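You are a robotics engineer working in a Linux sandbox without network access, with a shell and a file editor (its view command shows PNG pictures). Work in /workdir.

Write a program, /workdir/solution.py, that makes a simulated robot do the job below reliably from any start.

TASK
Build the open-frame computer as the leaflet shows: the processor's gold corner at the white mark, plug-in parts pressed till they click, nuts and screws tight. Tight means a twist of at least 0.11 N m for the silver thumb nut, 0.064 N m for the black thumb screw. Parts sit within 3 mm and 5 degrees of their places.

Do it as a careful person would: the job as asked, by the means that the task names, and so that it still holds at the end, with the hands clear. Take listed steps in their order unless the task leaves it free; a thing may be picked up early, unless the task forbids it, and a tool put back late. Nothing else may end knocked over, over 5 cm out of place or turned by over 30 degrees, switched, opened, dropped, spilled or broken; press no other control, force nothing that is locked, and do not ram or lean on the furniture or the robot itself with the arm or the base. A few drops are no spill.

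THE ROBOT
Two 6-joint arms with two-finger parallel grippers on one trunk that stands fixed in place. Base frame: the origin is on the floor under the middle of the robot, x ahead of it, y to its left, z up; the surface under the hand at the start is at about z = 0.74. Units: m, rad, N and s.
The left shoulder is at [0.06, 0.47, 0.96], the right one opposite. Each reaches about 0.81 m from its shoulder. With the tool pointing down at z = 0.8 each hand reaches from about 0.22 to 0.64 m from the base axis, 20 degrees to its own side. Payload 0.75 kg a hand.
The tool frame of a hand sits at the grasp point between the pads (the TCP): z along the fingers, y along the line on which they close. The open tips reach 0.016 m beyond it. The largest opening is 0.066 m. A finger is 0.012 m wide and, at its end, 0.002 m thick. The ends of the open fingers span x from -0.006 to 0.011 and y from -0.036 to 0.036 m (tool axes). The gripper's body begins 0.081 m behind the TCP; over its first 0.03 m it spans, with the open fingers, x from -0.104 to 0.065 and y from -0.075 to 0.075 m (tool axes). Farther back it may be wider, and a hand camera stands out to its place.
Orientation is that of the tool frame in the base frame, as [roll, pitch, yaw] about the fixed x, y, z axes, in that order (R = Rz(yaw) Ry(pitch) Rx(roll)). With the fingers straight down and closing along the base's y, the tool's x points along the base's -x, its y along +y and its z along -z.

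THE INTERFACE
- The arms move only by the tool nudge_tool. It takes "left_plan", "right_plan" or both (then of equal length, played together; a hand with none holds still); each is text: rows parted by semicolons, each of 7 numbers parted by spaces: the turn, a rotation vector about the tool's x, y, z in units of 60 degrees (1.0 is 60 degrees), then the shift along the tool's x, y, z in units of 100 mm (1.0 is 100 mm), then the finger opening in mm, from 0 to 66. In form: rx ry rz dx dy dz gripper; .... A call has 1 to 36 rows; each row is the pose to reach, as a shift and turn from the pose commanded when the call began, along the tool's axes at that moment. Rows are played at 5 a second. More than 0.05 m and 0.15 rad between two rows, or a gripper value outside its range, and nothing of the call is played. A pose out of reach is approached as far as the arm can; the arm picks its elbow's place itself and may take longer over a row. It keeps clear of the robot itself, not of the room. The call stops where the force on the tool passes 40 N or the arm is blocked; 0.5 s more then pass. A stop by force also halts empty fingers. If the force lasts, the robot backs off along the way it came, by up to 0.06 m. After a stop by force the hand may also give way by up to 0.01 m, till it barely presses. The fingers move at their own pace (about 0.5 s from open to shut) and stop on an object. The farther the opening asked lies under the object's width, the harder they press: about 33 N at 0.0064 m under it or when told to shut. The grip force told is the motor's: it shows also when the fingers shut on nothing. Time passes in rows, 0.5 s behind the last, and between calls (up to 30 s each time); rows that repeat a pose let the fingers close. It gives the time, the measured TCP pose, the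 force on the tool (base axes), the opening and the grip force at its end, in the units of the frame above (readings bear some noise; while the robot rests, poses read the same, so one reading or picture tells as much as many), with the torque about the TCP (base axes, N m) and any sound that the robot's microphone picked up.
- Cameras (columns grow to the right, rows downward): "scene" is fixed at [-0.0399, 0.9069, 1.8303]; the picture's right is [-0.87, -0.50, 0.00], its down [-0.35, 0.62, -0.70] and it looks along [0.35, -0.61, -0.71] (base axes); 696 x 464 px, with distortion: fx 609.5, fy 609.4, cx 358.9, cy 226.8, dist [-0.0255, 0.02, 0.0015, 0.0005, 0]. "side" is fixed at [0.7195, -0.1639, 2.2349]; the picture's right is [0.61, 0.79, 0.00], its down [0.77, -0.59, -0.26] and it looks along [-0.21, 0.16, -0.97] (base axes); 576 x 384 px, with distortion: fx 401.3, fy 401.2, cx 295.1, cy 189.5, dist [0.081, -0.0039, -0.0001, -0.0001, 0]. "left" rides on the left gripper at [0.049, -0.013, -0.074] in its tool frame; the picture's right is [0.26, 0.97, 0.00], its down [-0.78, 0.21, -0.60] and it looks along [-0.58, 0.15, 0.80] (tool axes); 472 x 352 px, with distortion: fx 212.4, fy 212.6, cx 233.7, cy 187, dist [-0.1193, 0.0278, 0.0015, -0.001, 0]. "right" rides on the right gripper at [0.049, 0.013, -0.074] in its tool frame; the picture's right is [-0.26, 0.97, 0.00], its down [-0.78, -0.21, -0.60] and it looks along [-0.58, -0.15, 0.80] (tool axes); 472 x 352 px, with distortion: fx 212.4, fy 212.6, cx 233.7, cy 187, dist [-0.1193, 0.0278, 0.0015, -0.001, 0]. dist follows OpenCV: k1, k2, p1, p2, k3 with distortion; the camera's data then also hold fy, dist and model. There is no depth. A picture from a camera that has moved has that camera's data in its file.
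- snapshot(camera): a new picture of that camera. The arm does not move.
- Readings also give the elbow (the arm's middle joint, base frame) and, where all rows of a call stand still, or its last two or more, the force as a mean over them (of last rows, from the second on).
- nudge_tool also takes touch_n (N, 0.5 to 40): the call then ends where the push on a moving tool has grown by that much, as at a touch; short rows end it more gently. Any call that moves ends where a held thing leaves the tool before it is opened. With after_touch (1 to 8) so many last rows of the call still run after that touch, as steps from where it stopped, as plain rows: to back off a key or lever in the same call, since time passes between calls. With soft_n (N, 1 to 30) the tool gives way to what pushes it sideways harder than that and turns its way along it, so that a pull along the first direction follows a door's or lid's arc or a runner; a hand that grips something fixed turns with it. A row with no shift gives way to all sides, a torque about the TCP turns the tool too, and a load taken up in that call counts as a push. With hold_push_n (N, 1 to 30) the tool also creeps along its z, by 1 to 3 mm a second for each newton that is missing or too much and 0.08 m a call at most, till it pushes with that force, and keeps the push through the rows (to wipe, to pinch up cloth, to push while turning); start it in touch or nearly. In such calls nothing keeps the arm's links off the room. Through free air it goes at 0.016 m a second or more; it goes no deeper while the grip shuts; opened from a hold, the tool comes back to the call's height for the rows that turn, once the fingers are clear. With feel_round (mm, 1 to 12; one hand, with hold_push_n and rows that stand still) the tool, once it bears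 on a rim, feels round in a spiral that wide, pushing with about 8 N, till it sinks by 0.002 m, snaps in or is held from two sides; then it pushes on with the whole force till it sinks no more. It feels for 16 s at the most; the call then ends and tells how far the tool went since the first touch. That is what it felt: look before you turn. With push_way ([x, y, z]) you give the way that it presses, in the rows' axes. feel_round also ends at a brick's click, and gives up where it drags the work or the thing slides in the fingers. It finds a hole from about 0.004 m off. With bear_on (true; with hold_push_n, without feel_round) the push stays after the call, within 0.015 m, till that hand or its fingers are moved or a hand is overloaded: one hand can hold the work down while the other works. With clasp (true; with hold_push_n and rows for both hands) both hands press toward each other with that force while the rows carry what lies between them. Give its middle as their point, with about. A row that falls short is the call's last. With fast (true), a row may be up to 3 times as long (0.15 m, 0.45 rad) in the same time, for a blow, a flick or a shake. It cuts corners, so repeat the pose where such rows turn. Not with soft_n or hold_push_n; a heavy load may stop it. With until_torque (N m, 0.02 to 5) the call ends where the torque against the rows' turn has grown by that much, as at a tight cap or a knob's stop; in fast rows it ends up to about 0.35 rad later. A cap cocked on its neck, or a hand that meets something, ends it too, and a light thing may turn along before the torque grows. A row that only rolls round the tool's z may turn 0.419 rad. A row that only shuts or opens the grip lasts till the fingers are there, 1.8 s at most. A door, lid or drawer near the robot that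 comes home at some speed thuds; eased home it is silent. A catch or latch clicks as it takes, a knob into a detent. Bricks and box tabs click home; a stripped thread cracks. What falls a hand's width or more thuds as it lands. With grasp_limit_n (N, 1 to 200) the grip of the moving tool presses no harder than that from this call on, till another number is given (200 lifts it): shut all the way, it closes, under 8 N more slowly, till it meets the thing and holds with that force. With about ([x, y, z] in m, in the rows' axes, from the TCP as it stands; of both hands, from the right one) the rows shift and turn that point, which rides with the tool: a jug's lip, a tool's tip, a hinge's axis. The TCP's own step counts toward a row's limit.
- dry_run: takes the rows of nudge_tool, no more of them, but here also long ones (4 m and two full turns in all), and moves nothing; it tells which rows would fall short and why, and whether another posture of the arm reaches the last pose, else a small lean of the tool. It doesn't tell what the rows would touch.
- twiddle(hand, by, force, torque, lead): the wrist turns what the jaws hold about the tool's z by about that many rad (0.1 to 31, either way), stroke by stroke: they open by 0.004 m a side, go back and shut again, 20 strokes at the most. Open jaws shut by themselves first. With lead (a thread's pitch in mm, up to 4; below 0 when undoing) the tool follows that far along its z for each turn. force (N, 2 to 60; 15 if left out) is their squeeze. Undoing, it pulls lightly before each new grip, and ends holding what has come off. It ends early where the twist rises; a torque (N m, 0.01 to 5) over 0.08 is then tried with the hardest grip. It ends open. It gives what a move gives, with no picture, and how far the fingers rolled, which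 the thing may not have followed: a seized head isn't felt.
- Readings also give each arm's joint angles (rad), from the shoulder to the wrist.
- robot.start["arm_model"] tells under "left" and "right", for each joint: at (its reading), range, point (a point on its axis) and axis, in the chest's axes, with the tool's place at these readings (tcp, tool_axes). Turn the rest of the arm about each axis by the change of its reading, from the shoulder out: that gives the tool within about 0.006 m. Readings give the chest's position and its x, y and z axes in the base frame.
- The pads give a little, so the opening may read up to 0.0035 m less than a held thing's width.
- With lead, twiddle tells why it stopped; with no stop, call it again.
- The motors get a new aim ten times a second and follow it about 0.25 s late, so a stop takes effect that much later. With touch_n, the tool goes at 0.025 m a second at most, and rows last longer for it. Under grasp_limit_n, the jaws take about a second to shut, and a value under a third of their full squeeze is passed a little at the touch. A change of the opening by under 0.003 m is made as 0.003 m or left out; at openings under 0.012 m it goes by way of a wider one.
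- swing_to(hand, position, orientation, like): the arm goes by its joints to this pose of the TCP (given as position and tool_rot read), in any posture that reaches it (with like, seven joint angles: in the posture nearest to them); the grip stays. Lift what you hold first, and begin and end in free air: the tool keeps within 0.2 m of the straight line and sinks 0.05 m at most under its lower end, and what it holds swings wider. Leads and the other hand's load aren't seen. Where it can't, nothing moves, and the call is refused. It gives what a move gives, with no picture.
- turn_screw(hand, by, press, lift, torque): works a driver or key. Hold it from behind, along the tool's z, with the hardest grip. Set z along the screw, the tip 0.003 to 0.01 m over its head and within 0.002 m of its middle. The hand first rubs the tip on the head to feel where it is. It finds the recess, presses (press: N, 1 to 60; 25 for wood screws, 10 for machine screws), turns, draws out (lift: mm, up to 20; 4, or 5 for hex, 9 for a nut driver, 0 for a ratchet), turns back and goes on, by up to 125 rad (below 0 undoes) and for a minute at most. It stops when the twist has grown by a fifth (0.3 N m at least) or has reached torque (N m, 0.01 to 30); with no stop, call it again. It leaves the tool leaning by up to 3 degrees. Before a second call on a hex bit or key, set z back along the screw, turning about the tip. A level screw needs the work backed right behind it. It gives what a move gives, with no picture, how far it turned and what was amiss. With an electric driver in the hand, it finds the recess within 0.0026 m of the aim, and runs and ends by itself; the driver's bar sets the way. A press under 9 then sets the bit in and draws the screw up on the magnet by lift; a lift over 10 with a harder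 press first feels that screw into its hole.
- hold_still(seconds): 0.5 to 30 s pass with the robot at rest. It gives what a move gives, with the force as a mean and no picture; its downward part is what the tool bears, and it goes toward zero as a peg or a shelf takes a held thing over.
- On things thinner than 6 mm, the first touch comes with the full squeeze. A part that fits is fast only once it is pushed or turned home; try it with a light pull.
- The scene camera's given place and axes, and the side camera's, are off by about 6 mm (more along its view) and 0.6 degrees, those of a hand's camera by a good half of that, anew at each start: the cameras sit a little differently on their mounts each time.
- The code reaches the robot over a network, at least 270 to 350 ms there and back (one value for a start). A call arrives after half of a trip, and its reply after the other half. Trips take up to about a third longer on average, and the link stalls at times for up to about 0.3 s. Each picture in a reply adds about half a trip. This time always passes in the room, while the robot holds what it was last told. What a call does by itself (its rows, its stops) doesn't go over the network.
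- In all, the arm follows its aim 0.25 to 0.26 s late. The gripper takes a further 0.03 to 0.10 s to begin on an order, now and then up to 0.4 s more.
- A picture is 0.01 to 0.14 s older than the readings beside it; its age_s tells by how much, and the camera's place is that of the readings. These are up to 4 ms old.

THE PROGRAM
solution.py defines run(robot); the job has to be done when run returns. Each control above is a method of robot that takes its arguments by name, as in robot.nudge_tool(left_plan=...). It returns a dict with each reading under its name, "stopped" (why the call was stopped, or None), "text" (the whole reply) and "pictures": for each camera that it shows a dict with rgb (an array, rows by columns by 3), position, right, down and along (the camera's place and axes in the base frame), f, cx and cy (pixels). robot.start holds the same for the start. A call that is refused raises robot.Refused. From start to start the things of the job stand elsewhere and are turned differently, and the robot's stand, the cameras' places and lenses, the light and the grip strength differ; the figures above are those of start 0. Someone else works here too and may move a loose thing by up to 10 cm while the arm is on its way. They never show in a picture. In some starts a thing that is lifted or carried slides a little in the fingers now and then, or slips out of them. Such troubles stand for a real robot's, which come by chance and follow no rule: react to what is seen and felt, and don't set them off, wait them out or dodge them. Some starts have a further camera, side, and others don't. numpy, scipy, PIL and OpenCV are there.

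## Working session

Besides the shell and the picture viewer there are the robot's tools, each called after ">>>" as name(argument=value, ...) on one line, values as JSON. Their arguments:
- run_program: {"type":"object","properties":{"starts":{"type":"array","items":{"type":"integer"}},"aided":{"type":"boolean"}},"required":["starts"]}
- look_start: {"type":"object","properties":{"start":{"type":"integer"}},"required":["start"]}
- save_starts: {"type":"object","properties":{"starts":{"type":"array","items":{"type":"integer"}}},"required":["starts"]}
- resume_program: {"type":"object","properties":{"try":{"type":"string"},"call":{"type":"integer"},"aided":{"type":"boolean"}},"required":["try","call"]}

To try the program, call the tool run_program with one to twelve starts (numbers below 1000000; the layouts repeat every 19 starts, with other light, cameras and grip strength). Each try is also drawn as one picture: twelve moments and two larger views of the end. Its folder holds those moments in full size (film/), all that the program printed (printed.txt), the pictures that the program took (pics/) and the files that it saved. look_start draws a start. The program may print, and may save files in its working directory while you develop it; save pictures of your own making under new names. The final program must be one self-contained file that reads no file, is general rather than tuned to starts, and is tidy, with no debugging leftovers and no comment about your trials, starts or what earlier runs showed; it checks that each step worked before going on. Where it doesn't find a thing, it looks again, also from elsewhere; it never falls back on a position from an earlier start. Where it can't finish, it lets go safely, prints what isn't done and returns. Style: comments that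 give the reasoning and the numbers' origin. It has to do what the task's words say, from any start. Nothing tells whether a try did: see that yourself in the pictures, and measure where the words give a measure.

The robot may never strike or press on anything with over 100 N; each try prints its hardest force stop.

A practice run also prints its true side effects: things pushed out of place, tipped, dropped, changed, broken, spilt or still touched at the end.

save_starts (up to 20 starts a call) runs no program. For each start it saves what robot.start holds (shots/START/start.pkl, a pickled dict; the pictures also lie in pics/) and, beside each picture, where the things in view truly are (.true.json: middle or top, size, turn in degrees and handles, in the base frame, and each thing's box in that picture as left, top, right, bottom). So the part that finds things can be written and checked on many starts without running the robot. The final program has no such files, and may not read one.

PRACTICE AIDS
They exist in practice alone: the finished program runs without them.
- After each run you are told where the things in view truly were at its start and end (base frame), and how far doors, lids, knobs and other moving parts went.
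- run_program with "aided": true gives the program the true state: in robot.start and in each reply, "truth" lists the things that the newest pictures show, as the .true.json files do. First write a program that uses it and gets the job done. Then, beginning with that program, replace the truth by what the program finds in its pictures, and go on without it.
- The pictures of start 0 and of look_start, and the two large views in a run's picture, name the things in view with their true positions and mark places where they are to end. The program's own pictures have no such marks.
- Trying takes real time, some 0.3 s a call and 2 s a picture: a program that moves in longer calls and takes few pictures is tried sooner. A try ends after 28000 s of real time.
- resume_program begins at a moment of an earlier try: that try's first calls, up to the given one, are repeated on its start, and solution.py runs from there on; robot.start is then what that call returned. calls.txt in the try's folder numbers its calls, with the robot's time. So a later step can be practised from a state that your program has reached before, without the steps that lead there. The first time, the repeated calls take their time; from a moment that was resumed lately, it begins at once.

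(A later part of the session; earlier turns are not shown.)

```bash
cd /workdir; cat src/f_arm.py src/g_bench.py src/h_moves.py
```

```text
# ----------------------------------------------------------------------------------------------
# An arm: its kinematics, where its hand truly is, and how to make its soft joints go somewhere.
# ----------------------------------------------------------------------------------------------

class Trouble(Exception):
    """A step did not work."""


class Stopped(Trouble):
    """A move ended early."""


class Link:
    """Passes calls on to the robot, and keeps count of the catches that it hears take and let go."""

    def __init__(self, robot):
        self.robot, self.start, self.clicks, self.pops = robot, robot.start, 0, 0

    def call(self, control, **arguments):
        try:
            reply = getattr(self.robot, control)(**arguments)
        except self.robot.Refused as refusal:
            raise Trouble(f'the robot refused a move: {refusal}') from refusal
        heard = str(reply.get('heard'))
        self.clicks += heard.count('snap') + heard.count('click')
        self.pops += heard.count('pop')
        return reply


class Arm:
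    # From robot.start['arm_model']: the upper arm is 0.3 m long with a 0.0595 m crank, the forearm
    # 0.3 m, and the TCP lies 0.2 m beyond the wrist. The joints are waist, shoulder, elbow, forearm
    # roll, wrist bend and wrist roll.
    UPPER, CRANK, FORE, HAND = np.hypot(0.0595, 0.3), np.arctan2(0.0595, 0.3), 0.3, 0.2
    OPEN = 66 * MM
    # Their ranges, less a margin; the elbow and the wrist are also kept from going straight.
    LOW = np.array([-1.9, -1.7, 0.5, -2.95, 0.25, -2.95])
    HIGH = np.array([1.9, 1.15, 2.9, 2.95, 2.1, 2.95])
    # Measured on the joints (rad): how far each gives for 1 N m, and the half width of its friction.
    # The signs let the joints' shares of a wobble largely cancel at the hand.
    GIVE = np.array([9, 7, 9, 25, 22, 55]) * 1e-3
    FRICTION = np.array([8, 18, -18, -10, 10, -10]) * 1e-3
    # Fitted to the rest positions across the workspace: each joint's sag for the upper arm, forearm and hand.
    SAG = np.array([[0, 52, 0, 0, 0, 0], [0, 43, 37, 0, 0, 0], [0, 3, 4, 8.5, 6.7, 0]]) * 1e-3

    def __init__(self, link, side, belief):
        self.link, self.side, self.belief = link, side, belief
        self.sign = 1 if side == 'left' else -1
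        self.shoulder = np.array([0.06, 0.47 * self.sign, 0.96])
        self.held, self.reply = None, link.start
        self.q = self.ik(self.reading())
        self.width, self.opening = link.start[side + '_width'], self.OPEN
        # The readings are off mainly by a steady angle at each joint; the rest changes with the posture.
        self.offsets = belief.new(np.zeros(6), np.diag((np.array([1.2, 1.2, 1.2, 2.5, 1.8, 2.5]) * DEG) ** 2))
        self.rest = belief.new(np.zeros(6), REST)
        self.mount = belief.new(inv(self.reading()) @ camera_pose(link.start['pictures'][side]), spread(3, 0.4))
        self.command = self.fk(self.q - self.sag(self.q))

    def links(self, q):
        """For joint angles: the turns of the waist, the forearm, the rolled forearm and the tool; the elbow, the wrist."""
        q = np.moveaxis(q, -1, 0)
        waist = spin(2, q[0])
        fore = waist @ spin(1, q[1] + q[2])
        rolled = fore @ spin(2, q[3])
        elbow = self.shoulder + (waist @ spin(1, q[1] + self.CRANK))[..., 2] * self.UPPER
        return waist, fore, rolled, rolled @ spin(1, q[4]) @ spin(2, q[5]), elbow, elbow + fore[..., 2] * self.FORE

    def fk(self, q):
        *_, tool, _, wrist = self.links(q)
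        return pose(tool, wrist + tool[..., 2] * self.HAND)

    def ik(self, T):
        """The elbow-up posture; a pose out of reach gets a straight elbow, which is outside LOW."""
        w = T[..., :3, 3] - T[..., :3, 2] * self.HAND - self.shoulder
        bend = np.arccos(np.clip(((w ** 2).sum(-1) - self.UPPER ** 2 - self.FORE ** 2) / (2 * self.UPPER * self.FORE), -1, 1))
        heading = np.arctan2(w[..., 1], w[..., 0])
        lean = (np.arctan2(np.hypot(w[..., 0], w[..., 1]), w[..., 2])
                - np.arctan2(self.FORE * np.sin(bend), self.UPPER + self.FORE * np.cos(bend)))
        M = (spin(2, heading) @ spin(1, lean + bend)).swapaxes(-1, -2) @ T[..., :3, :3]
        return np.stack([heading, lean - self.CRANK, bend + self.CRANK, np.arctan2(M[..., 1, 2], M[..., 0, 2]),
                         np.arccos(np.clip(M[..., 2, 2], -1, 1)), np.arctan2(M[..., 2, 1], -M[..., 2, 0])], -1)

    def jacobian(self, q):
        waist, fore, rolled, tool, elbow, wrist = self.links(q)
        axes = np.array([Z, waist[:, 1], waist[:, 1], fore[:, 2], rolled[:, 1], tool[:, 2]])
        levers = wrist + tool[:, 2] * self.HAND - [self.shoulder, self.shoulder, elbow, wrist, wrist, wrist]
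        return np.vstack([np.cross(axes, levers).T, axes.T])

    def leeway(self, q):
        return np.minimum(q - self.LOW, self.HIGH - q).min(-1)

    def reading(self):
        return pose(Rotation.from_euler('xyz', self.reply[self.side + '_tool_rot']).as_matrix(),
                    self.reply[self.side + '_position'])

    def hand_at(self, q):
        """Where the hand truly is when the joints read q."""
        return changed(self.fk(q + self.offsets.value), self.rest.value)

    def joints_for(self, hand):
        return self.ik(changed(hand, -self.rest.value)) - self.offsets.value

    @property
    def hand(self):
        return self.hand_at(self.q)

    @property
    def tip(self):
        return apply(self.hand, TIP)

    def errors(self, q):
        """How the hand's true pose depends on the filter's errors."""
        return self.jacobian(q) @ self.offsets.J + self.rest.J

    def carried(self, estimate, q):
        """The same for something that rides with the hand."""
        R = self.hand_at(q)[:3, :3]
        return lever(R @ estimate.value[:3, 3]) @ self.errors(q) + both(R) @ estimate.J

    def take(self, reply):
        """Takes in new readings. The unsteady part of the error is a new one after some 0.15 m or 0.6 rad."""
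        before, self.reply = self.fk(self.q), reply
        self.q, self.width = self.ik(self.reading()), reply[self.side + '_width']
        step = change(before, self.reading())
        kept = np.exp(-norm(step[:3]) / 0.15 - norm(step[3:]) / 0.6)
        self.belief.redefine(self.rest, self.rest.value * kept, self.rest.J * kept, REST * (1 - kept ** 2))
        if self.held:
            self.belief.loosen(self.held.estimate, spread(0.5, 0.7) * (1 - kept))

    def sag(self, q):
        """How far the joints rest beyond their command, under the weight of the arm and of what it holds."""
        *_, tool, elbow, wrist = self.links(q)
        J = self.jacobian(q)
        moments = np.cross([elbow - self.shoulder, wrist - elbow, tool[:, 2]], -Z) @ J[3:]
        sag = (self.SAG * moments).sum(0)
        if self.held:
            weight = -Z * 9.81 * self.held.part.mass
            arm = tool @ apply(self.held.estimate.value, self.held.part.centre)
            sag += self.GIVE * (J.T @ np.r_[weight, np.cross(arm, weight)])
        return sag

    def wobbling(self, rows, size, fade=6):
        """The rows with a wobble that fades out after them. It shakes each joint to the middle of its friction."""
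        sizes = np.r_[np.ones(len(rows)), 1 - np.arange(1, fade + 1) / fade] * size
        return [*rows, *[rows[-1]] * fade] + self.FRICTION * (sizes * (-1) ** np.arange(len(sizes)))[:, None]

    def resync(self, share=1.0):
        """After a wobble in free air the joints rest at their command plus the sag, which tells what the command is."""
        self.command = changed(self.command, share * change(self.command, self.fk(self.q - self.sag(self.q))))

    def play(self, joints, opening=None, **options):
        """Sends commanded joint angles as rows, 36 to a call."""
        self.opening = self.opening if opening is None else opening
        poses = [self.command]
        for T in self.fk(np.array(joints)):
            back = change(T, poses[-1])
            count = 1 + int(max(norm(back[:3]) / 0.049, norm(back[3:]) / 0.148))  # the longest row allowed
            poses += list(changed(T, np.arange(count)[::-1, None] / count * back))
        poses = np.array(poses[1:])
        for first in range(0, len(poses), 36):
            steps = inv(self.command) @ poses[first:first + 36]
            self.send(turn_of(steps[:, :3, :3]), steps[:, :3, 3], **options)

    def roll(self, angle, opening, step=0.41, **options):
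        """Brings the fingers to an opening, then turns the wrist alone, by up to step in a row."""
        self.opening = opening
        turns = np.linspace(0, angle, int(abs(angle) / step) + 2)[:, None] * Z
        self.send(turns, 0 * turns, **options)

    def send(self, turns, shifts, **options):
        rows = np.c_[turns / (60 * DEG), shifts / 0.1, [round(self.opening / MM, 2)] * len(turns)]
        plan = '; '.join(' '.join(f'{number:.6f}' for number in row) for row in rows)
        self.take(self.link.call('nudge_tool', **{self.side + '_plan': plan}, **options))
        self.command = self.command @ pose(turn(turns[-1]), shifts[-1])
        if self.reply['stopped']:
            self.command = self.reading()
            raise Stopped(self.reply['stopped'])

    def hover(self):
        """Asks for just the pose that the arm is in, so that it pushes on nothing."""
        self.play([self.q - self.sag(self.q)])


# ----------------------------------------------------------------------------------------------
# The bench: what lies where, as the hands' cameras have seen it.
# ----------------------------------------------------------------------------------------------

class Thing:
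    def __init__(self, name, belief):
        self.name, self.kind = name, name.rstrip(' 12')
        self.estimate = belief.new(np.eye(4), 0)  # in the base frame; in the tool frame while an arm holds it
        self.found, self.arm = False, None

    @property
    def part(self):
        return PARTS[self.kind]

    @property
    def T(self):
        return self.arm.hand @ self.estimate.value if self.arm else self.estimate.value

    @property
    def J(self):
        return self.arm.carried(self.estimate, self.arm.q) if self.arm else self.estimate.J


class Bench:
    def __init__(self, robot):
        self.link, self.belief = Link(robot), Filter()
        self.arms = [Arm(self.link, side, self.belief) for side in ('left', 'right')]
        names = [kind + number for kind in PARTS for number in ((' 1', ' 2') if kind in ('nut', 'memory', 'screw') else ('',))]
        self.things = {name: Thing(name, self.belief) for name in names}

    def other(self, arm):
        return self.arms[arm is self.arms[0]]

    def view(self, arm, picture=None):
        view = View(picture or self.link.call('snapshot', camera=arm.side)['pictures'][arm.side])
        view.arm, view.q, view.postures = arm, arm.q, [(each, each.q, each.width) for each in self.arms]
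        return self.refresh(view)

    def refresh(self, view):
        """Gives a view the latest poses: of its camera, and of every known shape but its own hand's body."""
        view.T = view.arm.hand_at(view.q) @ view.arm.mount.value
        view.scene = {'table': (TABLE_TOP, np.eye(4)), 'stand': (STAND, np.eye(4))}
        view.scene.update({name: (thing.part.shape, thing.T) for name, thing in self.things.items() if thing.found})
        for arm, q, width in view.postures:
            view.scene[arm.side + ' fingers'] = (fingers(round(width / MM * 2) / 2), arm.hand_at(q))
            if arm is not view.arm:
                view.scene['other hand'] = (BODY, arm.hand_at(q))
        return view

    def fit(self, view, name, J):
        """Fits a shape whose pose has the errors J; returns the fit and the means to take it into the filter."""
        T = self.refresh(view).scene[name][1]
        carry = lever(T[:3, 3] - view.T[:3, 3])
        J = J - carry @ view.arm.carried(view.arm.mount, view.q)
        # The filter no longer holds the unsteady error of a hand that has moved on since the picture.
        cov = self.belief.doubt(J) + FIT + (0 if view.q is view.arm.q else 2 * carry @ REST @ carry.T)
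        fit = Fit(view, name, T, cov)
        return fit, lambda: self.belief.update(J, cov, change(T, fit.T), fit.info)

    def track(self, thing, view, least=0.16):
        """Corrects a thing's pose by a view, if it fits there; returns the fit."""
        fit, accept = self.fit(view, thing.name, thing.J)
        if fit.quality > least:
            accept()
        return fit

    def track_fingers(self, view):
        """The fingers in a hand's own picture tell how its camera sits."""
        fit, accept = self.fit(view, view.arm.side + ' fingers', view.arm.errors(view.q))
        if fit.quality > 0.2:
            accept()
        return fit

    def put(self, thing, T, cov, J=None):
        """Says where a loose thing is."""
        thing.found = True
        self.belief.redefine(thing.estimate, T, thing.estimate.J * 0 if J is None else J, cov)

    def put_on(self, thing, base, local, cov):
        T = base.T @ local
        self.put(thing, T, cov, lever(T[:3, 3] - base.T[:3, 3]) @ base.J)


# ----------------------------------------------------------------------------------------------
# Moving about: what is free, a way there, and rows that the soft joints follow closely.
# ----------------------------------------------------------------------------------------------

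LIMB = Shape(rod('hand', (0, 0), 38, (-30, 330), sides=8))


@functools.lru_cache(maxsize=8)
def hand_cloud(opening_mm):
    """Points on the hand, each with the room that it needs: the fingertips none, the far parts more."""
    finger = Shape(FINGER + PAD)
    tip, root = finger.cloud(4 * MM), finger.cloud(10 * MM)
    one = np.vstack([tip[tip[:, 2] > 0], root[root[:, 2] <= 0]]) + Y * opening_mm / 2 * MM
    points = np.vstack([one, one * [1, -1, 1], BODY.cloud(22 * MM)])
    return points, np.clip(-points[:, 2] * 0.06, 0, 8 * MM)


def effort(q):
    """A price for a posture: the arm is clumsy with a nearly straight elbow or wrist, and near its limits."""
    leeway = np.minimum(q - Arm.LOW, Arm.HIGH - q)
    return np.where(leeway.min(-1) > 0, np.exp(-np.maximum(leeway, 0) / 0.25) @ [1, 1, 1.5, 1, 1.5, 1], np.inf)


def travel(a, b):
    """About how many seconds lie between two postures."""
    return (np.abs(b - a) * [2.2, 2, 1.6, 1.4, 1.4, 1.4]).max(-1)


class Mover(Bench):
    SAFE = 18 * MM  # the room kept on the way, where the ends allow it

    def __init__(self, robot):
        super().__init__(robot)
        self.floor = TABLE + 0.15  # nothing on the bench is taller; lowered once the bench has been seen

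    def obstacles(self, arm, skip=(), other=True):
        found = [(STAND, np.eye(4))] + [(t.part.shape, t.T) for t in self.things.values() if t.found and t.arm is not arm and t not in skip]
        if other:
            other = self.other(arm)
            *_, elbow, wrist = other.links(other.q)
            found += [(BODY, other.hand), (fingers(round(other.width / MM)), other.hand),
                      *((LIMB, pose(aligning(Z, b - a), a)) for a, b in ((other.shoulder, elbow), (elbow, wrist)))]
        return found

    def room(self, points, needs, obstacles):
        """For each set of points: the least gap, less what each point needs, to the table and the obstacles."""
        flat = points.reshape(-1, 3).astype(np.float32)
        # There may be a wall beyond the ends of the stand.
        gap = np.minimum(np.minimum(flat[:, 2] - self.floor, 0.635 - np.abs(flat[:, 1])), Shape.REACH)
        for shape, T in obstacles:
            corners = apply(T, shape.outline)
            low, high = corners.min(0) - Shape.REACH, corners.max(0) + Shape.REACH
            near = np.nonzero(flat[:, 2] < high[2])[0]
            near = near[((flat[near] > low) & (flat[near] < high)).all(1)]
            if len(near):
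                gap[near] = np.minimum(gap[near], shape.gap(apply(inv(T), flat[near])))
        return (gap.reshape(points.shape[:-1]) - needs).min(-1)

    def hand_room(self, arm, q, opening, obstacles, load=None):
        """The same for the arm in each of these postures; load is more points that ride with the hand."""
        points, needs = hand_cloud(round(opening / MM))
        if load is not None:
            points, needs = np.vstack([points, load]), np.r_[needs, np.zeros(len(load))]
        points = apply(arm.hand_at(q), points)
        *_, elbow, wrist = arm.links(q)
        forearm = elbow[:, None] + np.linspace(0.3, 1, 8)[:, None] * (wrist - elbow)[:, None]
        # The hand must also miss its own upper arm.
        upper = (elbow - arm.shoulder)[:, None]
        offset = points[:, ::4] - arm.shoulder
        along = np.clip((offset * upper).sum(2, keepdims=True) / arm.UPPER ** 2, 0, 1)
        return np.minimum.reduce([self.room(points, needs, obstacles), self.room(forearm, 0, obstacles) * 3 - 60 * MM,
                                  np.linalg.norm(offset - along * upper, axis=2).min(1) - 60 * MM])

    def path_room(self, arm, path):
        load = apply(arm.held.estimate.value, arm.held.part.cloud) if arm.held else None
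        return self.hand_room(arm, path, arm.width, self.obstacles(arm), load)

    @staticmethod
    def through(postures, seconds=0.06):
        """Postures close together along straight lines in the joints."""
        return np.vstack([postures[:1]] + [np.linspace(a, b, int(travel(a, b) / seconds) + 2)[1:]
                                           for a, b in zip(postures, postures[1:])])

    def is_free(self, arm, postures, end_rooms, safe):
        for seconds in (0.35, 0.06):
            path = self.through(postures, seconds)
            gone = np.r_[0, np.cumsum(travel(path[:-1], path[1:]))]
            gained = np.maximum(np.array([gone, gone[-1] - gone]) - 0.25, 0) * 1.5 * safe
            wanted = np.minimum((end_rooms[:, None] + gained).min(0) - 2 * MM, safe)
            if (self.path_room(arm, path) < wanted).any():
                return False
        return True

    def rising(self, arm, q):
        """Postures 2 cm apart that take the hand up: aslant where something is close, and inward as far as the reach calls for."""
        heights, T = np.arange(0, 0.21, 0.02)[:, None, None], arm.fk(q)
        inward = unit((arm.shoulder - T[:3, 3]) * [1, 1, 0]) * np.arange(0, 0.2, 0.005)[:, None]
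        best = None
        for slant in (0 * X, *(rz(np.arange(0, 360, 45)) @ X / 2)):
            options = arm.ik(moved(T, Z * heights + slant * np.minimum(heights, 0.06) + inward))
            way = [q, *(np.clip(o[np.argmax(o[:, 2] > arm.LOW[2])], arm.LOW, arm.HIGH) for o in options[1:])]
            rooms = np.minimum(self.path_room(arm, self.through(way[:6], 0.08)[1:]), 12 * MM)
            if best is None or rooms.min() + rooms.mean() > best[0]:
                best = rooms.min() + rooms.mean(), way
            if (np.diff(rooms) > -0.5 * MM).all():
                break
        return best[1]

    def route(self, arm, goal):
        """Postures to pass on a free way to the goal: straight, else over the top, else by a random detour."""
        end_rooms = self.path_room(arm, np.array([arm.q, goal]))
        if self.is_free(arm, [arm.q, goal], end_rooms, self.SAFE):
            return [arm.q, goal]
        ups, downs = self.rising(arm, arm.q), self.rising(arm, goal)
        ways = [ups[:a + 1] + downs[b::-1] for a, b in itertools.product((0, 2, 4, 6, 10), repeat=2)]
        ways.sort(key=lambda way: travel(np.array(way[:-1]), np.array(way[1:])).sum())
        for a, b in RANDOM.integers(11, size=(40, 2)):
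            middle = (ups[a] + downs[b]) / 2 + RANDOM.normal(size=6) * [0.4, 0.3, 0.3, 0.5, 0.4, 0.5]
            ways.append([*ups[:a + 1], np.clip(middle, arm.LOW, arm.HIGH), *downs[b::-1]])
        for safe, way in itertools.product((self.SAFE, self.SAFE / 3, 0), ways):
            if self.is_free(arm, way, end_rooms, safe):
                return way
        raise Trouble('no free way for the arm')

    def follow(self, arm, path, speeds, opening=None, wobble=0):
        """Plays a fine path at these speeds (m a row). Each joint is led by its friction in the way that it goes."""
        poses = arm.fk(path)
        shift = np.linalg.norm(np.diff(poses[:, :3, 3], axis=0), axis=1)
        angle = np.linalg.norm(turn_of(poses[1:, :3, :3] @ poses[:-1, :3, :3].swapaxes(1, 2)), axis=1)
        time = np.maximum(np.maximum(shift / speeds, angle / np.minimum(0.11, speeds * 6)), travel(path[:-1], path[1:]) / 0.25)
        time = np.r_[0, np.cumsum(time + 1e-6)]
        ticks = np.linspace(0, time[-1], int(time[-1]) + 2)
        rows = np.stack([np.interp(ticks, time, joint) for joint in path.T], 1)
        lead = np.tanh(np.diff(rows, axis=0) / 1.5e-3) * np.abs(arm.FRICTION) * 0.75
        rows = [q - arm.sag(q) for q in rows[1:]]
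        if wobble:
            rows = arm.wobbling(rows, wobble)
        else:
            rows = [*(rows + lead), rows[-1] + lead[-1], rows[-1]]
        arm.play(rows, opening)

    def go(self, arm, goal, opening=None):
        """To a posture by a free way, slower where there is little room."""
        path = self.through(self.route(arm, goal))
        speeds = np.clip(self.path_room(arm, path)[1:] * 1.8, 10 * MM, 40 * MM)
        self.follow(arm, path, speeds, opening)

    def park(self, arm):
        """Folds an arm up over its own end of the bench."""
        goal = np.array([0.0, -0.55, 1.9, 0.0, 1.5, 0.0])
        if travel(arm.q, goal) > 0.1:
            self.go(arm, goal)

    def clear_for(self, arm, *places):
        """Takes the other arm away if it is near these places."""
        other = self.other(arm)
        if not other.held and min(norm((other.hand[:3, 3] - place)[:2]) for place in places) < 0.33:
            self.park(other)

    def note(self, *words):
        pass

    def slide(self, arm, hand, speed=12 * MM, opening=None, wobble=0):
        """Takes the hand straight to a pose."""
        step = change(arm.hand, hand)
        shares = np.linspace(0, 1, 3 + int(norm(step[:3]) / (4 * MM) + norm(step[3:]) / 0.03))
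        path = arm.joints_for(changed(arm.hand, shares[:, None] * step))
        if arm.leeway(path).min() < -0.15:
            raise Trouble('a straight move is out of reach')
        self.follow(arm, path, speed, opening, wobble)

    def viewpoint(self, arm, target, distance, elevations=(75, 60, 45), points=None, price=None, skip=None, avoid=()):
        """A posture that shows the target in the half of the picture that the fingers leave free."""
        azimuth, elevation, roll = (a.ravel() * DEG for a in np.meshgrid(np.arange(0, 360, 20), elevations, np.arange(0, 360, 20)))
        R = spin(2, azimuth) @ spin(1, np.pi / 2 + elevation) @ spin(2, roll)
        cameras = pose(R @ aligning([0, -0.25, 1], Z), target - R[..., 2] * distance)
        q = arm.joints_for(cameras @ inv(arm.mount.value))
        cost = effort(q) + 0.3 * travel(arm.q, q) + 0.3 * (elevations[0] * DEG - elevation) + (price(cameras) if price else 0)
        obstacles, best = self.obstacles(arm, [skip]), None
        order = np.argsort(cost)[:np.isfinite(cost).sum()]
        for first in range(0, len(order), 30):
            batch = order[first:first + 30]
            for k in batch[self.hand_room(arm, q[batch], arm.OPEN, self.obstacles(arm) + list(avoid)) > 15 * MM]:
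                hidden = 0 if points is None else self.hidden(cameras[k, :3, 3], points, obstacles)
                if best is None or cost[k] + 4 * hidden < best[0]:
                    best = cost[k] + 4 * hidden, q[k]
            if best and (best[0] < cost[batch[-1]] or first > 200):
                break
        if best is None:
            raise Trouble('no place to look from')
        return best[1]

    @staticmethod
    def hidden(eye, points, obstacles):
        """The share of the points that an eye cannot see."""
        covered = np.zeros(len(points), bool)
        for shape, T in obstacles:
            hit, depth, *_ = shape.cast(apply(inv(T), eye), (points - eye) @ T[:3, :3])
            covered[hit[depth < 0.96]] = True
        return covered.mean()
```

```bash
cd /workdir; cat src/i_find.py; 
```

```text
# ----------------------------------------------------------------------------------------------
# Finding things.
# ----------------------------------------------------------------------------------------------

# Where each part stands in its holder, if it is there.
HOLDERS = {
    'processor': ('left tray', at(-115.4, 55.5, 14.4)), 'heat shield': ('left tray', at(-55, 55, 6)),
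    'memory 1': ('left tray', at(-50, -40, 6)), 'memory 2': ('left tray', at(-50, -88, 6)),
    'disk': ('left tray', at(100, -75, 6)), 'socket frame': ('right tray', at(-50, 45, 14)),
    'sound card': ('right tray', at(20.1, -8.2, 7)), 'fan': ('left tray', at(10, 50, 6)),
    'cooler': ('left tray', at(114.5, 50, 6)), 'graphics card': ('right tray', at(90.6, 23.9, 7))}


@functools.cache
def as_sought(name):
    """A holder is plain grey, so it is sought together with the parts that are always in it."""
    solids = PARTS[name].shape.solids
    for other, (holder, T) in list(HOLDERS.items())[:7]:
        if holder == name:
            solids = solids + placed(PARTS[other.rstrip(' 12')].shape.solids, T[:3, 3] / MM)
    return Part(Shape(solids)) if name.endswith('tray') else PARTS[name]


class MAP:
    """A grid over the bench, for maps of heights above the table."""
    LOW, STEP, SHAPE = np.array([0.1, -0.7]), 3 * MM, (300, 467)

    @classmethod
    def cells(cls, points):
        cells = np.clip(np.rint((points[..., :2] - cls.LOW) / cls.STEP), 0, np.subtract(cls.SHAPE, 1)).astype(np.int32)
        return cells[..., 0], cells[..., 1]


Guess = collections.namedtuple('Guess', 'merit T belief')


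class Finder(Mover):
    GOOD = 0.38  # the merit of a right guess is 0.4 to 0.75, that of a wrong one mostly under 0.35

    def evidence(self, views):
        return [Evidence(self.refresh(view)) for view in views]

    def heights(self, skip):
        """The height of the known things over each cell of the map."""
        heights = np.zeros(MAP.SHAPE, np.float32)
        solids = [apply(thing.T, corners) for thing in self.things.values() if thing.found and thing is not skip
                  for corners in thing.part.shape.corners]
        for corners in sorted(solids, key=lambda corners: corners[:, 2].max()):
            cv2.fillConvexPoly(heights, cv2.convexHull(np.column_stack(MAP.cells(corners)[::-1])), corners[:, 2].max() - TABLE)
        return heights

    def map_clutter(self, views):
        """Marks where the pictures show something else than the table or a tray, such as a cable."""
        xy = MAP.LOW + np.moveaxis(np.indices(MAP.SHAPE), 0, -1) * MAP.STEP
        points, odd, seen = np.insert(xy, 2, TABLE, axis=2), 0, 0.1
        for e in self.evidence(views):
            pixels, depth = e.view.project(points)
            sight = e.view.inside(pixels) & (depth > 0.05) & (depth < e.view.lookup(e.depth, pixels) + 15 * MM)
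            odd, seen = odd + sight * (e.view.lookup(e.known - e.anything, pixels) < -2), seen + sight
        self.clutter = (cv2.blur(odd / seen, (3, 3)) > 0.4).astype(np.float32)

    def confirm(self, thing, view):
        """Makes sure that a view shows a thing where it is believed to be."""
        fit = self.track(thing, view)
        self.note('confirm', thing.name, fit.quality, fit.weight)
        if fit.quality < 0.16:
            raise Trouble(f'the {thing.kind} is not where it was')

    def find(self, thing):
        self.seek(thing, self.home_region(thing))

    def oddness(self, thing):
        """From 0 to 2: how far a loose thing is from lying as it can, and how deep it is in something else."""
        tilt = np.arccos(np.clip((thing.part.rests @ (thing.T @ thing.part.likes)[:, 2, :3].T).max(), -1, 1))
        points = apply(thing.T, thing.part.cloud)
        gaps = [points[:, 2] - TABLE, *(t.part.shape.gap(apply(inv(t.T), points))
                                        for t in self.things.values() if t.found and t is not thing)]
        return np.clip(tilt / (25 * DEG) - 0.3, 0, 1) + np.clip(abs(np.min(gaps)) / (6 * MM) - 0.5, 0, 1)

    def weigh(self, thing, evidence, T, cov, J=None, lying=True):
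        """Tries a pose in the views that show most of it. Its merit is mainly the share of edges that fit."""
        before, shape = self.belief.saved(), thing.part.shape
        self.put(thing, T, cov, J)
        seen = np.array([e.score(shape, T[None])[1][0] for e in evidence])
        fits = [self.track(thing, evidence[k].view, 0.1) for k in np.argsort(-seen)[:3] if seen[k] >= 0.15 * seen.max()]
        gain, pixels = np.sum([e.score(shape, (e.T @ inv(self.refresh(e.view).T) @ thing.T)[None]) for e in evidence], 0)[:, 0]
        edges = sum(fit.quality * fit.weight for fit in fits) / (sum(fit.weight for fit in fits) + 10)
        merit = edges + 0.06 * gain / (pixels + 30) - (0.1 * self.oddness(thing) if thing.part.loose and lying else 0)
        guess = Guess(merit, thing.T, self.belief.saved())
        self.belief.restore(before)
        thing.found = False
        return guess

    def guesses(self, thing, evidence, places, count=6):
        """Poses near these places, the best first."""
        part = as_sought(thing.kind)
        if part.loose:
            yaws, cov = np.arange(0, 360, 15), spread(0.1 * part.shape.radius / MM + 1.5, 9)
        else:  # These stand flat on the table and roughly face the robot.
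            yaws, cov = np.arange(-45, 46, 15), spread(np.array([20, 20, 0.3]), np.array([0.1, 0.1, 5]))
        found = sorted((search(part, evidence, place, count, yaws) for place in places), key=lambda poses: -poses[0][0])
        found = [[(score, T) for score, T in poses if part.loose or T[0, 0] > 0.6] for poses in found]
        poses = [T for rank, poses in enumerate(found) for _, T in poses[:max(1, count - 3 * rank)]]
        return sorted((self.weigh(thing, evidence, T, cov) for T in poses), key=lambda guess: -guess.merit)

    def adopt(self, thing, guess, least):
        if guess.merit > least:
            self.belief.restore(guess.belief)
            thing.found = True
        return thing.found

    def in_holder(self, thing):
        holder, local = HOLDERS[thing.name]
        holder = self.things[holder]
        return holder.T @ local, spread(1.2, 1.5), lever(holder.T[:3, :3] @ local[:3, 3]) @ holder.J

    def glance(self, arm, *things):
        """A picture from where the hand is. The fixed things in it tell where that is; then the named things are fitted."""
        view = self.view(arm)
        for name in ('frame', 'left tray', 'right tray'):
            if self.things[name].found:
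                self.track(self.things[name], view, 0.3)
        view.fits = [self.track(thing, view) for thing in things]
        return view

    def look(self, target, distance, elevations=(75, 60, 45), points=None, earlier=(), arms=None, skip=None):
        """Looks at a place with the hand that is better placed, and from another side than in the earlier views."""
        def price(cameras):
            ways = -cameras[:, :3, 2]
            return sum(2.5 * np.exp((ways @ -view.T[:3, 2] - 1) / 0.12) for view in earlier)

        arms = arms or sorted(self.arms, key=lambda arm: norm(arm.shoulder - target))
        for arm, farther in itertools.product(arms, (0, 0.04, 0.1)):
            if not arm.held:
                with contextlib.suppress(Trouble):
                    self.clear_for(arm, target)
                    self.go(arm, self.viewpoint(arm, target, distance + farther, elevations, points, price, skip), arm.OPEN)
                    return self.glance(arm)
        raise Trouble('no place to look from')

    def seek(self, thing, region, views=()):
        """Finds a loose thing: from afar, then from near by and from other sides until one pose clearly wins."""
        thing.found, views, part = False, list(views), thing.part
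        distance = np.clip(0.115 + 1.5 * part.shape.radius, 0, 0.27)
        low, high = np.array(region)
        spots = (low + (high - low) * share for share in itertools.cycle([(0.5, 0.5), (0.3, 0.8), (0.7, 0.2), (0.3, 0.2), (0.7, 0.8)]))
        for attempt in range(11):
            guesses, near = [], []
            if views:
                evidence = self.evidence(views[-4:])
                guesses = self.guesses(thing, evidence, seeds(part.shape, evidence, region, 3 if part.shape.radius > 0.03 else 5))
            if guesses:
                best = guesses[0]
                middle = apply(best.T, part.shape.centre)
                near = [view for view in views if hasattr(view, 'aim') and norm(view.aim - middle) < 0.02 + part.shape.radius / 2]
                rival = max((g.merit for g in guesses if apart(part, g.T, best.T) > 0.45), default=0)
                self.note('seek', thing.name, attempt, best.merit, rival, len(near), middle, best.T[2, :3])
                if near and best.merit - rival > (0.12, 0.06, 0)[min(len(near), 3) - 1] and self.adopt(thing, best, self.GOOD - 0.02 * len(near)):
                    return
            if guesses and best.merit > 0.2 and len(near) < 3:
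                # While the hand goes there, the guess stands in as an obstacle.
                self.put(thing, best.T, spread(5, 5))
                points = apply(best.T, part.cloud[::7])
                views.append(self.look(middle, distance, points=points[points[:, 2] > middle[2]], earlier=near, skip=thing))
                views[-1].aim, thing.found = middle, False
            else:
                views.append(self.look(np.r_[next(spots), TABLE], 0.27, (80, 65), earlier=views[-2:]))
        raise Trouble(f'the {thing.kind} was not found')

    def find_fixed(self, name, region, views, least):
        thing = self.things[name]
        for attempt in range(4):
            evidence = self.evidence(views[-4:])
            guesses = self.guesses(thing, evidence, seeds(as_sought(name).shape, evidence, region, 2), 5)
            if guesses and self.adopt(thing, guesses[0], least):
                return
            views.append(self.look(np.r_[np.mean(region, 0), TABLE], 0.36, (70, 55), earlier=views[-2:]))
        raise Trouble(f'the {name} was not found')

    def survey(self):
        """Looks over the bench from above the tallest thing, and finds everything on it."""
        views = {arm: [self.view(arm, self.link.start['pictures'][arm.side])] for arm in self.arms}
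        for arm in self.arms:
            self.track_fingers(views[arm][0])
            views[arm].append(self.look(np.array([0.41, 0.06 * arm.sign, TABLE]), 0.36, (70, 60), arms=[arm]))
            self.track_fingers(views[arm][1])
            if arm.side == 'left':
                self.find_fixed('frame', ((0.25, -0.25), (0.6, 0.25)), views[arm], 0.5)
            middle = apply(self.things['frame'].T, FRAME.centre)[:2]
            for shift, distance, elevations in (((0, 0.31), 0.36, (80, 70)), ((0.17, 0.33), 0.34, (65, 55))):
                views[arm].append(self.look(np.r_[middle + shift * np.array([1, arm.sign]), TABLE], distance, elevations, arms=[arm]))
            beside = middle + [0, 0.31 * arm.sign]
            self.find_fixed(arm.side + ' tray', (beside - 0.12, beside + 0.12), views[arm], 0.42)
            evidence = self.evidence(views[arm][1:])
            for name, (holder, _) in HOLDERS.items():
                if holder == arm.side + ' tray':
                    self.adopt(self.things[name], self.weigh(self.things[name], evidence, *self.in_holder(self.things[name])), 0.22)
        left, right = self.arms
        for name, region, arm, least in (('leaflet', ((0.6, -0.5), (0.9, 0.1)), right, 0.8), ('cloth', ((0.6, -0.1), (0.95, 0.5)), left, 0.2)):
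            with contextlib.suppress(Trouble):
                self.find_fixed(name, region, views[arm][:], least)
        for thing in sorted(self.things.values(), key=lambda thing: -thing.part.shape.radius):
            if thing.part.loose and not thing.found and not thing.part.round:
                arm = self.arms[HOLDERS.get(thing.name, ['right'])[0].startswith('right')]
                self.seek(thing, self.home_region(thing), views[arm])
        self.map_clutter(views[left][1:] + views[right][1:])
        self.floor = TABLE

    def home_region(self, thing):
        """Round the holder that a part belongs to, as far as it may have tumbled."""
        holder, local = HOLDERS.get(thing.name, ('right tray', at(-120, 0, 0)))
        place = (self.things[holder].T @ local)[:2, 3]
        reach = (0.2, 0.2) if thing.name in HOLDERS else (0.13, 0.22)
        return np.maximum(place - reach, (0.17, -0.6)), np.minimum(place + reach, (0.8, 0.6))
```

```bash
cd /workdir; cat src/j_hand.py; 
```

```text
# ----------------------------------------------------------------------------------------------
# Choosing grips. A part that lies the wrong way up or too far off is set down once or twice on
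# its way, and taken anew.
# ----------------------------------------------------------------------------------------------

Leg = collections.namedtuple('Leg', 'cost arm grip opening goal last')
BACK = 45 * MM  # a hand comes and leaves along its fingers by this much


def backed(hand, distance):
    return hand @ pose(p=-Z * distance)


class Planner(Finder):
    SET_DOWN = 3.0  # the price of one more grip; leaning the hand by 40 degrees costs 1

    @staticmethod
    def reach_costs(arm, hands):
        """A price for each pose of the hand, by reach alone. A level hand is clumsier than one that points down."""
        costs = np.full(hands.shape[:-2], np.inf)
        lowest = (hands[..., 2, :3] @ np.vstack([BODY.outline, TIP]).T).min(-1) + hands[..., 2, 3]
        able = (lowest > TABLE - MM) & (np.linalg.norm(apply(hands, -Z * arm.HAND) - arm.shoulder, axis=-1) < 0.62)
        hands = hands[able]
        costs[able] = (sum(effort(arm.joints_for(h)) for h in (hands, backed(hands, BACK), moved(hands, Z * BACK))) / 3
                       + 2 * np.maximum(hands[:, 2, 2] + 0.5, 0))
        return costs

    def grip_room(self, arm, hand, width, obstacles, margins):
        """The widest of some openings that fits at a grip, and the room that it leaves."""
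        q = arm.joints_for(np.array([backed(hand, d) for d in (0, 8 * MM, 20 * MM, BACK)]))
        rooms = [(self.hand_room(arm, q, opening, obstacles).min(), opening)
                 for opening in np.minimum(width + 2 * MM * np.array(margins), arm.OPEN)]
        return max(rooms, key=lambda r: min(r[0], 3 * MM) + 0.1 * r[1])

    def spots(self, thing, count=500):
        """Random poses in which a part can stand on a bare, flat piece of the table or of a tray."""
        part, heights = thing.part, self.heights(thing)
        window = np.ones((7, 7), np.uint8)
        high = cv2.dilate(np.maximum(heights, self.clutter), window)
        low = cv2.erode(heights, window)
        turns = np.array([aligning(up, Z) for up in part.stands])
        R = rz(RANDOM.uniform(0, 360, 12 * count)) @ turns[RANDOM.integers(len(turns), size=12 * count)]
        xy = RANDOM.uniform((0.24, -0.52), (0.68, 0.52), (len(R), 2))
        poses = resting(part.shape, R, xy, 0)
        under = MAP.cells(apply(poses, part.cloud[::max(1, len(part.cloud) // 120)]))
        top, bottom = high[under].max(1), low[under].min(1)
        flat = (top - bottom < 1.5 * MM) & (top < 8 * MM)
        return moved(poses[flat], top[flat, None] * Z)[:count]

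    def chain(self, thing, goals, spots):
        """The first leg of the cheapest way to one of the goals, if need be by way of some of the spots."""
        part, poses = thing.part, np.concatenate([thing.T[None], spots, goals])
        ways = [(arm, grip) for arm in self.arms for grip in part.grips]
        if thing.arm:
            ways.append((thing.arm, Grip(*[inv(thing.estimate.value)] * 2, thing.arm.width, 0)))
        take, give = (np.hstack([self.reach_costs(arm, poses[:, None] @ np.array([grip[side] for _, grip in group]))
                                 for arm, group in itertools.groupby(ways, lambda way: way[0])]) for side in (0, 1))
        take += [grip.price for _, grip in ways]
        give[0] = np.inf
        give[1:1 + len(spots)] += self.SET_DOWN + np.linalg.norm(spots[:, :3, 3] - poses[0, :3, 3], axis=1)[:, None]
        openings, tested = {}, set()
        if thing.arm:
            take[0], take[1:, -1], take[0, -1] = np.inf, np.inf, 0
            tested.add((0, 0, len(ways) - 1))
        obstacles = self.obstacles(thing.arm or self.arms[0], [thing], other=False)

        # Room is costly to test, so it is only tested along the chain that looks best, until one has passed.
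        for _ in range(900):
            left = np.where(np.arange(len(poses)) > len(spots), 0, np.inf)
            for _ in range(3 if len(spots) else 0):
                left = np.minimum(left, (take + (give + left[:, None]).min(0)).min(1))
            onward = (give + left[:, None]).min(0)
            cost, stops, p = (take[0] + onward).min(), [], 0
            if cost == np.inf:
                break
            while p <= len(spots):
                k = np.argmin(take[p] + onward)
                stops += [(0, p, k), (1, p := np.argmin(give[:, k] + left), k)]
            if tested.issuperset(stops):
                _, p, k = stops[1]
                return Leg(cost, *ways[k], openings.get((0, k)), poses[p], p > len(spots))
            for giving, p, k in set(stops) - tested:
                arm, grip = ways[k]
                hand = poses[p] @ grip[giving]
                if giving:
                    room = min(self.grip_room(arm, hand, grip.width, obstacles, [margin])[0] for margin in (0, 4))
                else:
                    room, openings[p, k] = self.grip_room(arm, hand, grip.width, obstacles + [(part.shape, poses[p])], (10, 7, 5))
                (take, give)[giving][p, k] += np.exp(-room / (2 * MM)) if room > -MM else np.inf
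                tested.add((giving, p, k))
        return Leg(np.inf, *[None] * 5)

    def plan(self, thing, goals):
        leg = self.chain(thing, goals, goals[:0])
        for _ in range(3):
            if leg.cost > self.SET_DOWN + 2 and thing.part.stands:
                leg = min(leg, self.chain(thing, goals, self.spots(thing)), key=lambda leg: leg.cost)
            if leg.arm:
                return leg
        raise Trouble(f'no way to take the {thing.kind} to its place')

    def best_hand(self, hands, prices, width, skip=()):
        """The arm that is best placed for one of these poses of the hand, and which one."""
        obstacles = self.obstacles(self.arms[0], skip, other=False)
        costs = np.array([self.reach_costs(arm, hands) + prices + 0.05 * travel(arm.q, arm.joints_for(hands)) for arm in self.arms])
        for a, k in zip(*np.unravel_index(np.argsort(costs, axis=None)[:np.isfinite(costs).sum()], costs.shape)):
            if self.grip_room(self.arms[a], hands[k], width, obstacles, [0])[0] > 0:
                return self.arms[a], k
        raise Trouble('no hand can reach there')


# ----------------------------------------------------------------------------------------------
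# Taking a part, and setting it down.
# ----------------------------------------------------------------------------------------------

class Handler(Planner):
    def settle(self, arm, wanted, things, sideways, upward, tries=5):
        """Brings the hand to the pose wanted(), which gets better known with each look at these things.

        Each wobble leaves the joints a little elsewhere, by some 0.5 mm sideways and 2 mm in height.
        """
        seen = None
        for attempt in range(tries):
            self.slide(arm, wanted(), wobble=1.6)
            if norm((arm.hand - wanted())[:3, 3]) > 14 * MM:
                break
            arm.resync(0.8 / (attempt + 1))
            if seen is None or norm(arm.hand[:3, 3] - seen) > 4 * MM:
                view, seen = self.glance(arm, *things), arm.hand[:3, 3]
                self.note('fits', [(fit.quality, fit.weight) for fit in view.fits])
            off = change(arm.hand, wanted())
            self.note('settle', off[:3] / MM, off[3:] / DEG)
            if max((norm(off[:2]) + 0.02 * norm(off[3:])) / sideways, abs(off[2]) / upward) < 1 + 0.15 * attempt:
                return
        if norm((arm.hand - wanted())[:3, 3]) > max(2.5 * MM, 2 * upward):
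            raise Trouble('something is in the way of the hand')

    def push(self, arm, hand, forces, point, wobble=1.2):
        """Aims at a pose and leans down beyond it, so that the soft joints give these forces (one a row) through a point."""
        forces = -Z * np.array(forces, float)[:, None]
        q = np.broadcast_to(arm.joints_for(hand), (len(forces), 6))
        wrenches = np.c_[forces, np.cross(point - arm.hand[:3, 3], forces)]
        rows = q - arm.sag(q[-1]) + wrenches @ arm.jacobian(q[-1]) * arm.GIVE
        arm.play(arm.wobbling(rows, wobble, 4))

    def fingers_to(self, arm, opening, rows=2):
        arm.play([arm.ik(arm.command)] * rows, opening)

    def approach(self, arm, thing, grip, opening):
        """Puts the open fingers round a thing, guided by the hand's own camera."""
        self.clear_for(arm, thing.T[:3, 3])
        self.go(arm, arm.joints_for(backed(thing.T @ grip, BACK)), arm.OPEN)
        self.confirm(thing, self.glance(arm))
        arm.opening = opening
        depth = TIP[2] - apply(inv(grip), thing.part.cloud)[:, 2].clip(-0.01).min()
        self.settle(arm, lambda: backed(thing.T @ grip, depth + 5 * MM), [thing], 2.5 * MM, 5 * MM, 2)
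        self.settle(arm, lambda: thing.T @ grip, [thing], 1.2 * MM, max(0.8 * MM, depth / 6), 7)

    def pick(self, thing, leg):
        arm, grip = leg.arm, leg.grip
        self.approach(arm, thing, grip.hand, leg.opening)
        self.fingers_to(arm, max(grip.width - 12 * MM, 0), 4)
        self.note('shut', arm.width * 1e3, grip.width * 1e3)
        self.check_grip(arm, grip.width)
        self.attach(thing, arm, grip.hand)
        if grip.carried is grip.hand:
            self.slide(arm, moved(arm.hand, Z * self.lift(thing)), 10 * MM)
            self.loosen_grip(thing)
            self.glance(arm, thing)
        else:
            self.hoist(thing, grip)
        self.note('lifted', arm.width * 1e3, change(inv(grip.carried), thing.estimate.value) / np.repeat([MM, DEG], 3))
        self.check_grip(arm, grip.width)

    @staticmethod
    def check_grip(arm, width):
        """The pads give, so the opening reads 1 to 3.5 mm less than what they hold."""
        if not -5.5 * MM < arm.width - width < 3.5 * MM:
            raise Trouble('the fingers do not hold the part')

    def lift(self, thing):
        """How far a thing has to rise to be free of what is round it."""
        heights = np.arange(20, 65, 5) * MM
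        points = apply(moved(thing.T, heights[:, None] * Z), thing.part.cloud)
        rooms = self.room(points, 0, self.obstacles(thing.arm, other=False))
        return heights[np.argmax(np.minimum(rooms, 12 * MM))]

    def hoist(self, thing, grip):
        """Draws one end of a part straight up till it dangles, with the fingers pointing down as far as they can."""
        arm = thing.arm
        length = np.ptp(thing.part.shape.outline @ grip.carried[:3, 2])
        self.slide(arm, moved(arm.hand, Z * 25 * MM), 10 * MM)
        tip, upright = np.r_[arm.tip[:2], TABLE + length + 45 * MM], turn_of(aligning(arm.hand[:3, 2], -Z))
        share, shift = (a.ravel() for a in np.meshgrid(np.linspace(0, 1, 9), np.arange(0, 0.25, 0.01)))
        inward = unit((arm.shoulder - tip) * [1, 1, 0]) * shift[:, None]
        q = arm.joints_for(pose(turn(share[:, None] * upright) @ arm.hand[:3, :3], tip + inward) @ pose(p=-TIP))
        path = self.through([arm.q, q[np.argmin(effort(q) - 3 * share + shift / 0.08 + 0.3 * travel(arm.q, q))]])
        self.follow(arm, path, 14 * MM)
        self.find_swing(thing, grip.carried, np.arange(-90, 91, 12))

    def find_swing(self, thing, grip, angles):
        """Finds how far a thing has swung about the line between the pads."""
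        arm = thing.arm
        self.detach(arm)
        thing.found = False
        evidence = self.evidence([self.glance(arm)])
        poses = np.array([turned(arm.hand @ inv(grip), arm.hand[:3, 1] * angle * DEG, apply(arm.hand, TIP * 0.7)) for angle in angles])
        guesses = []
        for T in poses[np.argsort(-evidence[0].score(thing.part.shape, poses)[0])[:6]]:
            about = lever(T[:3, 3] - arm.tip) @ both(arm.hand[:3, :3])
            guesses.append(self.weigh(thing, evidence, T, about @ spread(np.array([3, 1, 3]), np.array([2, 8, 2])) @ about.T,
                                      lever(T[:3, 3] - arm.hand[:3, 3]) @ arm.errors(arm.q), lying=False))
        self.note('swing', [(g.merit, change(arm.hand @ inv(grip), g.T)[3:] @ arm.hand[:3, 1] / DEG) for g in guesses])
        self.adopt(thing, max(guesses, key=lambda guess: guess.merit), -np.inf)
        self.attach(thing, arm, grip)

    def attach(self, thing, arm, grip):
        """From here on the thing rides with the hand. Shutting has turned its faces to the pads and centred it."""
        hand, T = arm.hand, thing.T
        J = both(hand[:3, :3].T) @ (thing.J - lever(T[:3, 3] - hand[:3, 3]) @ arm.errors(arm.q))
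        local = inv(hand) @ T
        face = (local @ grip)[:3, 1]
        local = turned(local, turn_of(aligning(face, Y)), np.zeros(3))
        local = moved(local, -Y * (local @ grip)[1, 3])
        about = lever(local[:3, 3])
        keep = about @ np.diag([1, 0, 1, 0, 1, 0]) @ np.linalg.inv(about)
        self.belief.redefine(thing.estimate, local, keep @ J, about @ spread(np.array([1, 0.8, 1]), np.array([1.2, 3, 1.2])) @ about.T)
        thing.arm, arm.held = arm, thing

    def loosen_grip(self, thing, size=1.0):
        """A thing may have slid between the pads, or swung about them."""
        about = lever(thing.estimate.value[:3, 3] - TIP / 2)
        self.belief.loosen(thing.estimate, about @ spread(np.array([1, 0.1, 1]) * size, np.array([0.2, 3, 0.2]) * size) @ about.T)

    def detach(self, arm):
        thing = arm.held
        self.put(thing, thing.T, spread(1.5, 2), thing.J)
        thing.arm = arm.held = None

    def hand_for(self, arm, T):
        """The hand's pose that puts what it holds at T."""
        return T @ inv(arm.held.estimate.value)

    def release(self, arm):
        """Opens by 4 mm a side and backs off."""
        self.fingers_to(arm, min(arm.width + 9 * MM, arm.OPEN))
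        if arm.held:
            self.detach(arm)
        self.slide(arm, backed(arm.hand, BACK))

    def set_down(self, thing, leg):
        arm = thing.arm
        self.clear_for(arm, leg.goal[:3, 3])
        self.go(arm, arm.joints_for(self.hand_for(arm, moved(leg.goal, Z * 30 * MM))))
        self.loosen_grip(thing, 2)
        self.glance(arm, thing)
        self.settle(arm, lambda: self.hand_for(arm, moved(leg.goal, Z * 8 * MM)), [thing], 4 * MM, 5 * MM, 3)
        self.push(arm, self.hand_for(arm, leg.goal), [0, 0, 1, 2, 3], apply(thing.T, thing.part.centre))
        self.push(arm, arm.hand, [1.5], apply(thing.T, thing.part.centre))
        self.release(arm)
        self.belief.loosen(thing.estimate, spread(3, 4))
        self.confirm(thing, self.glance(arm))
```

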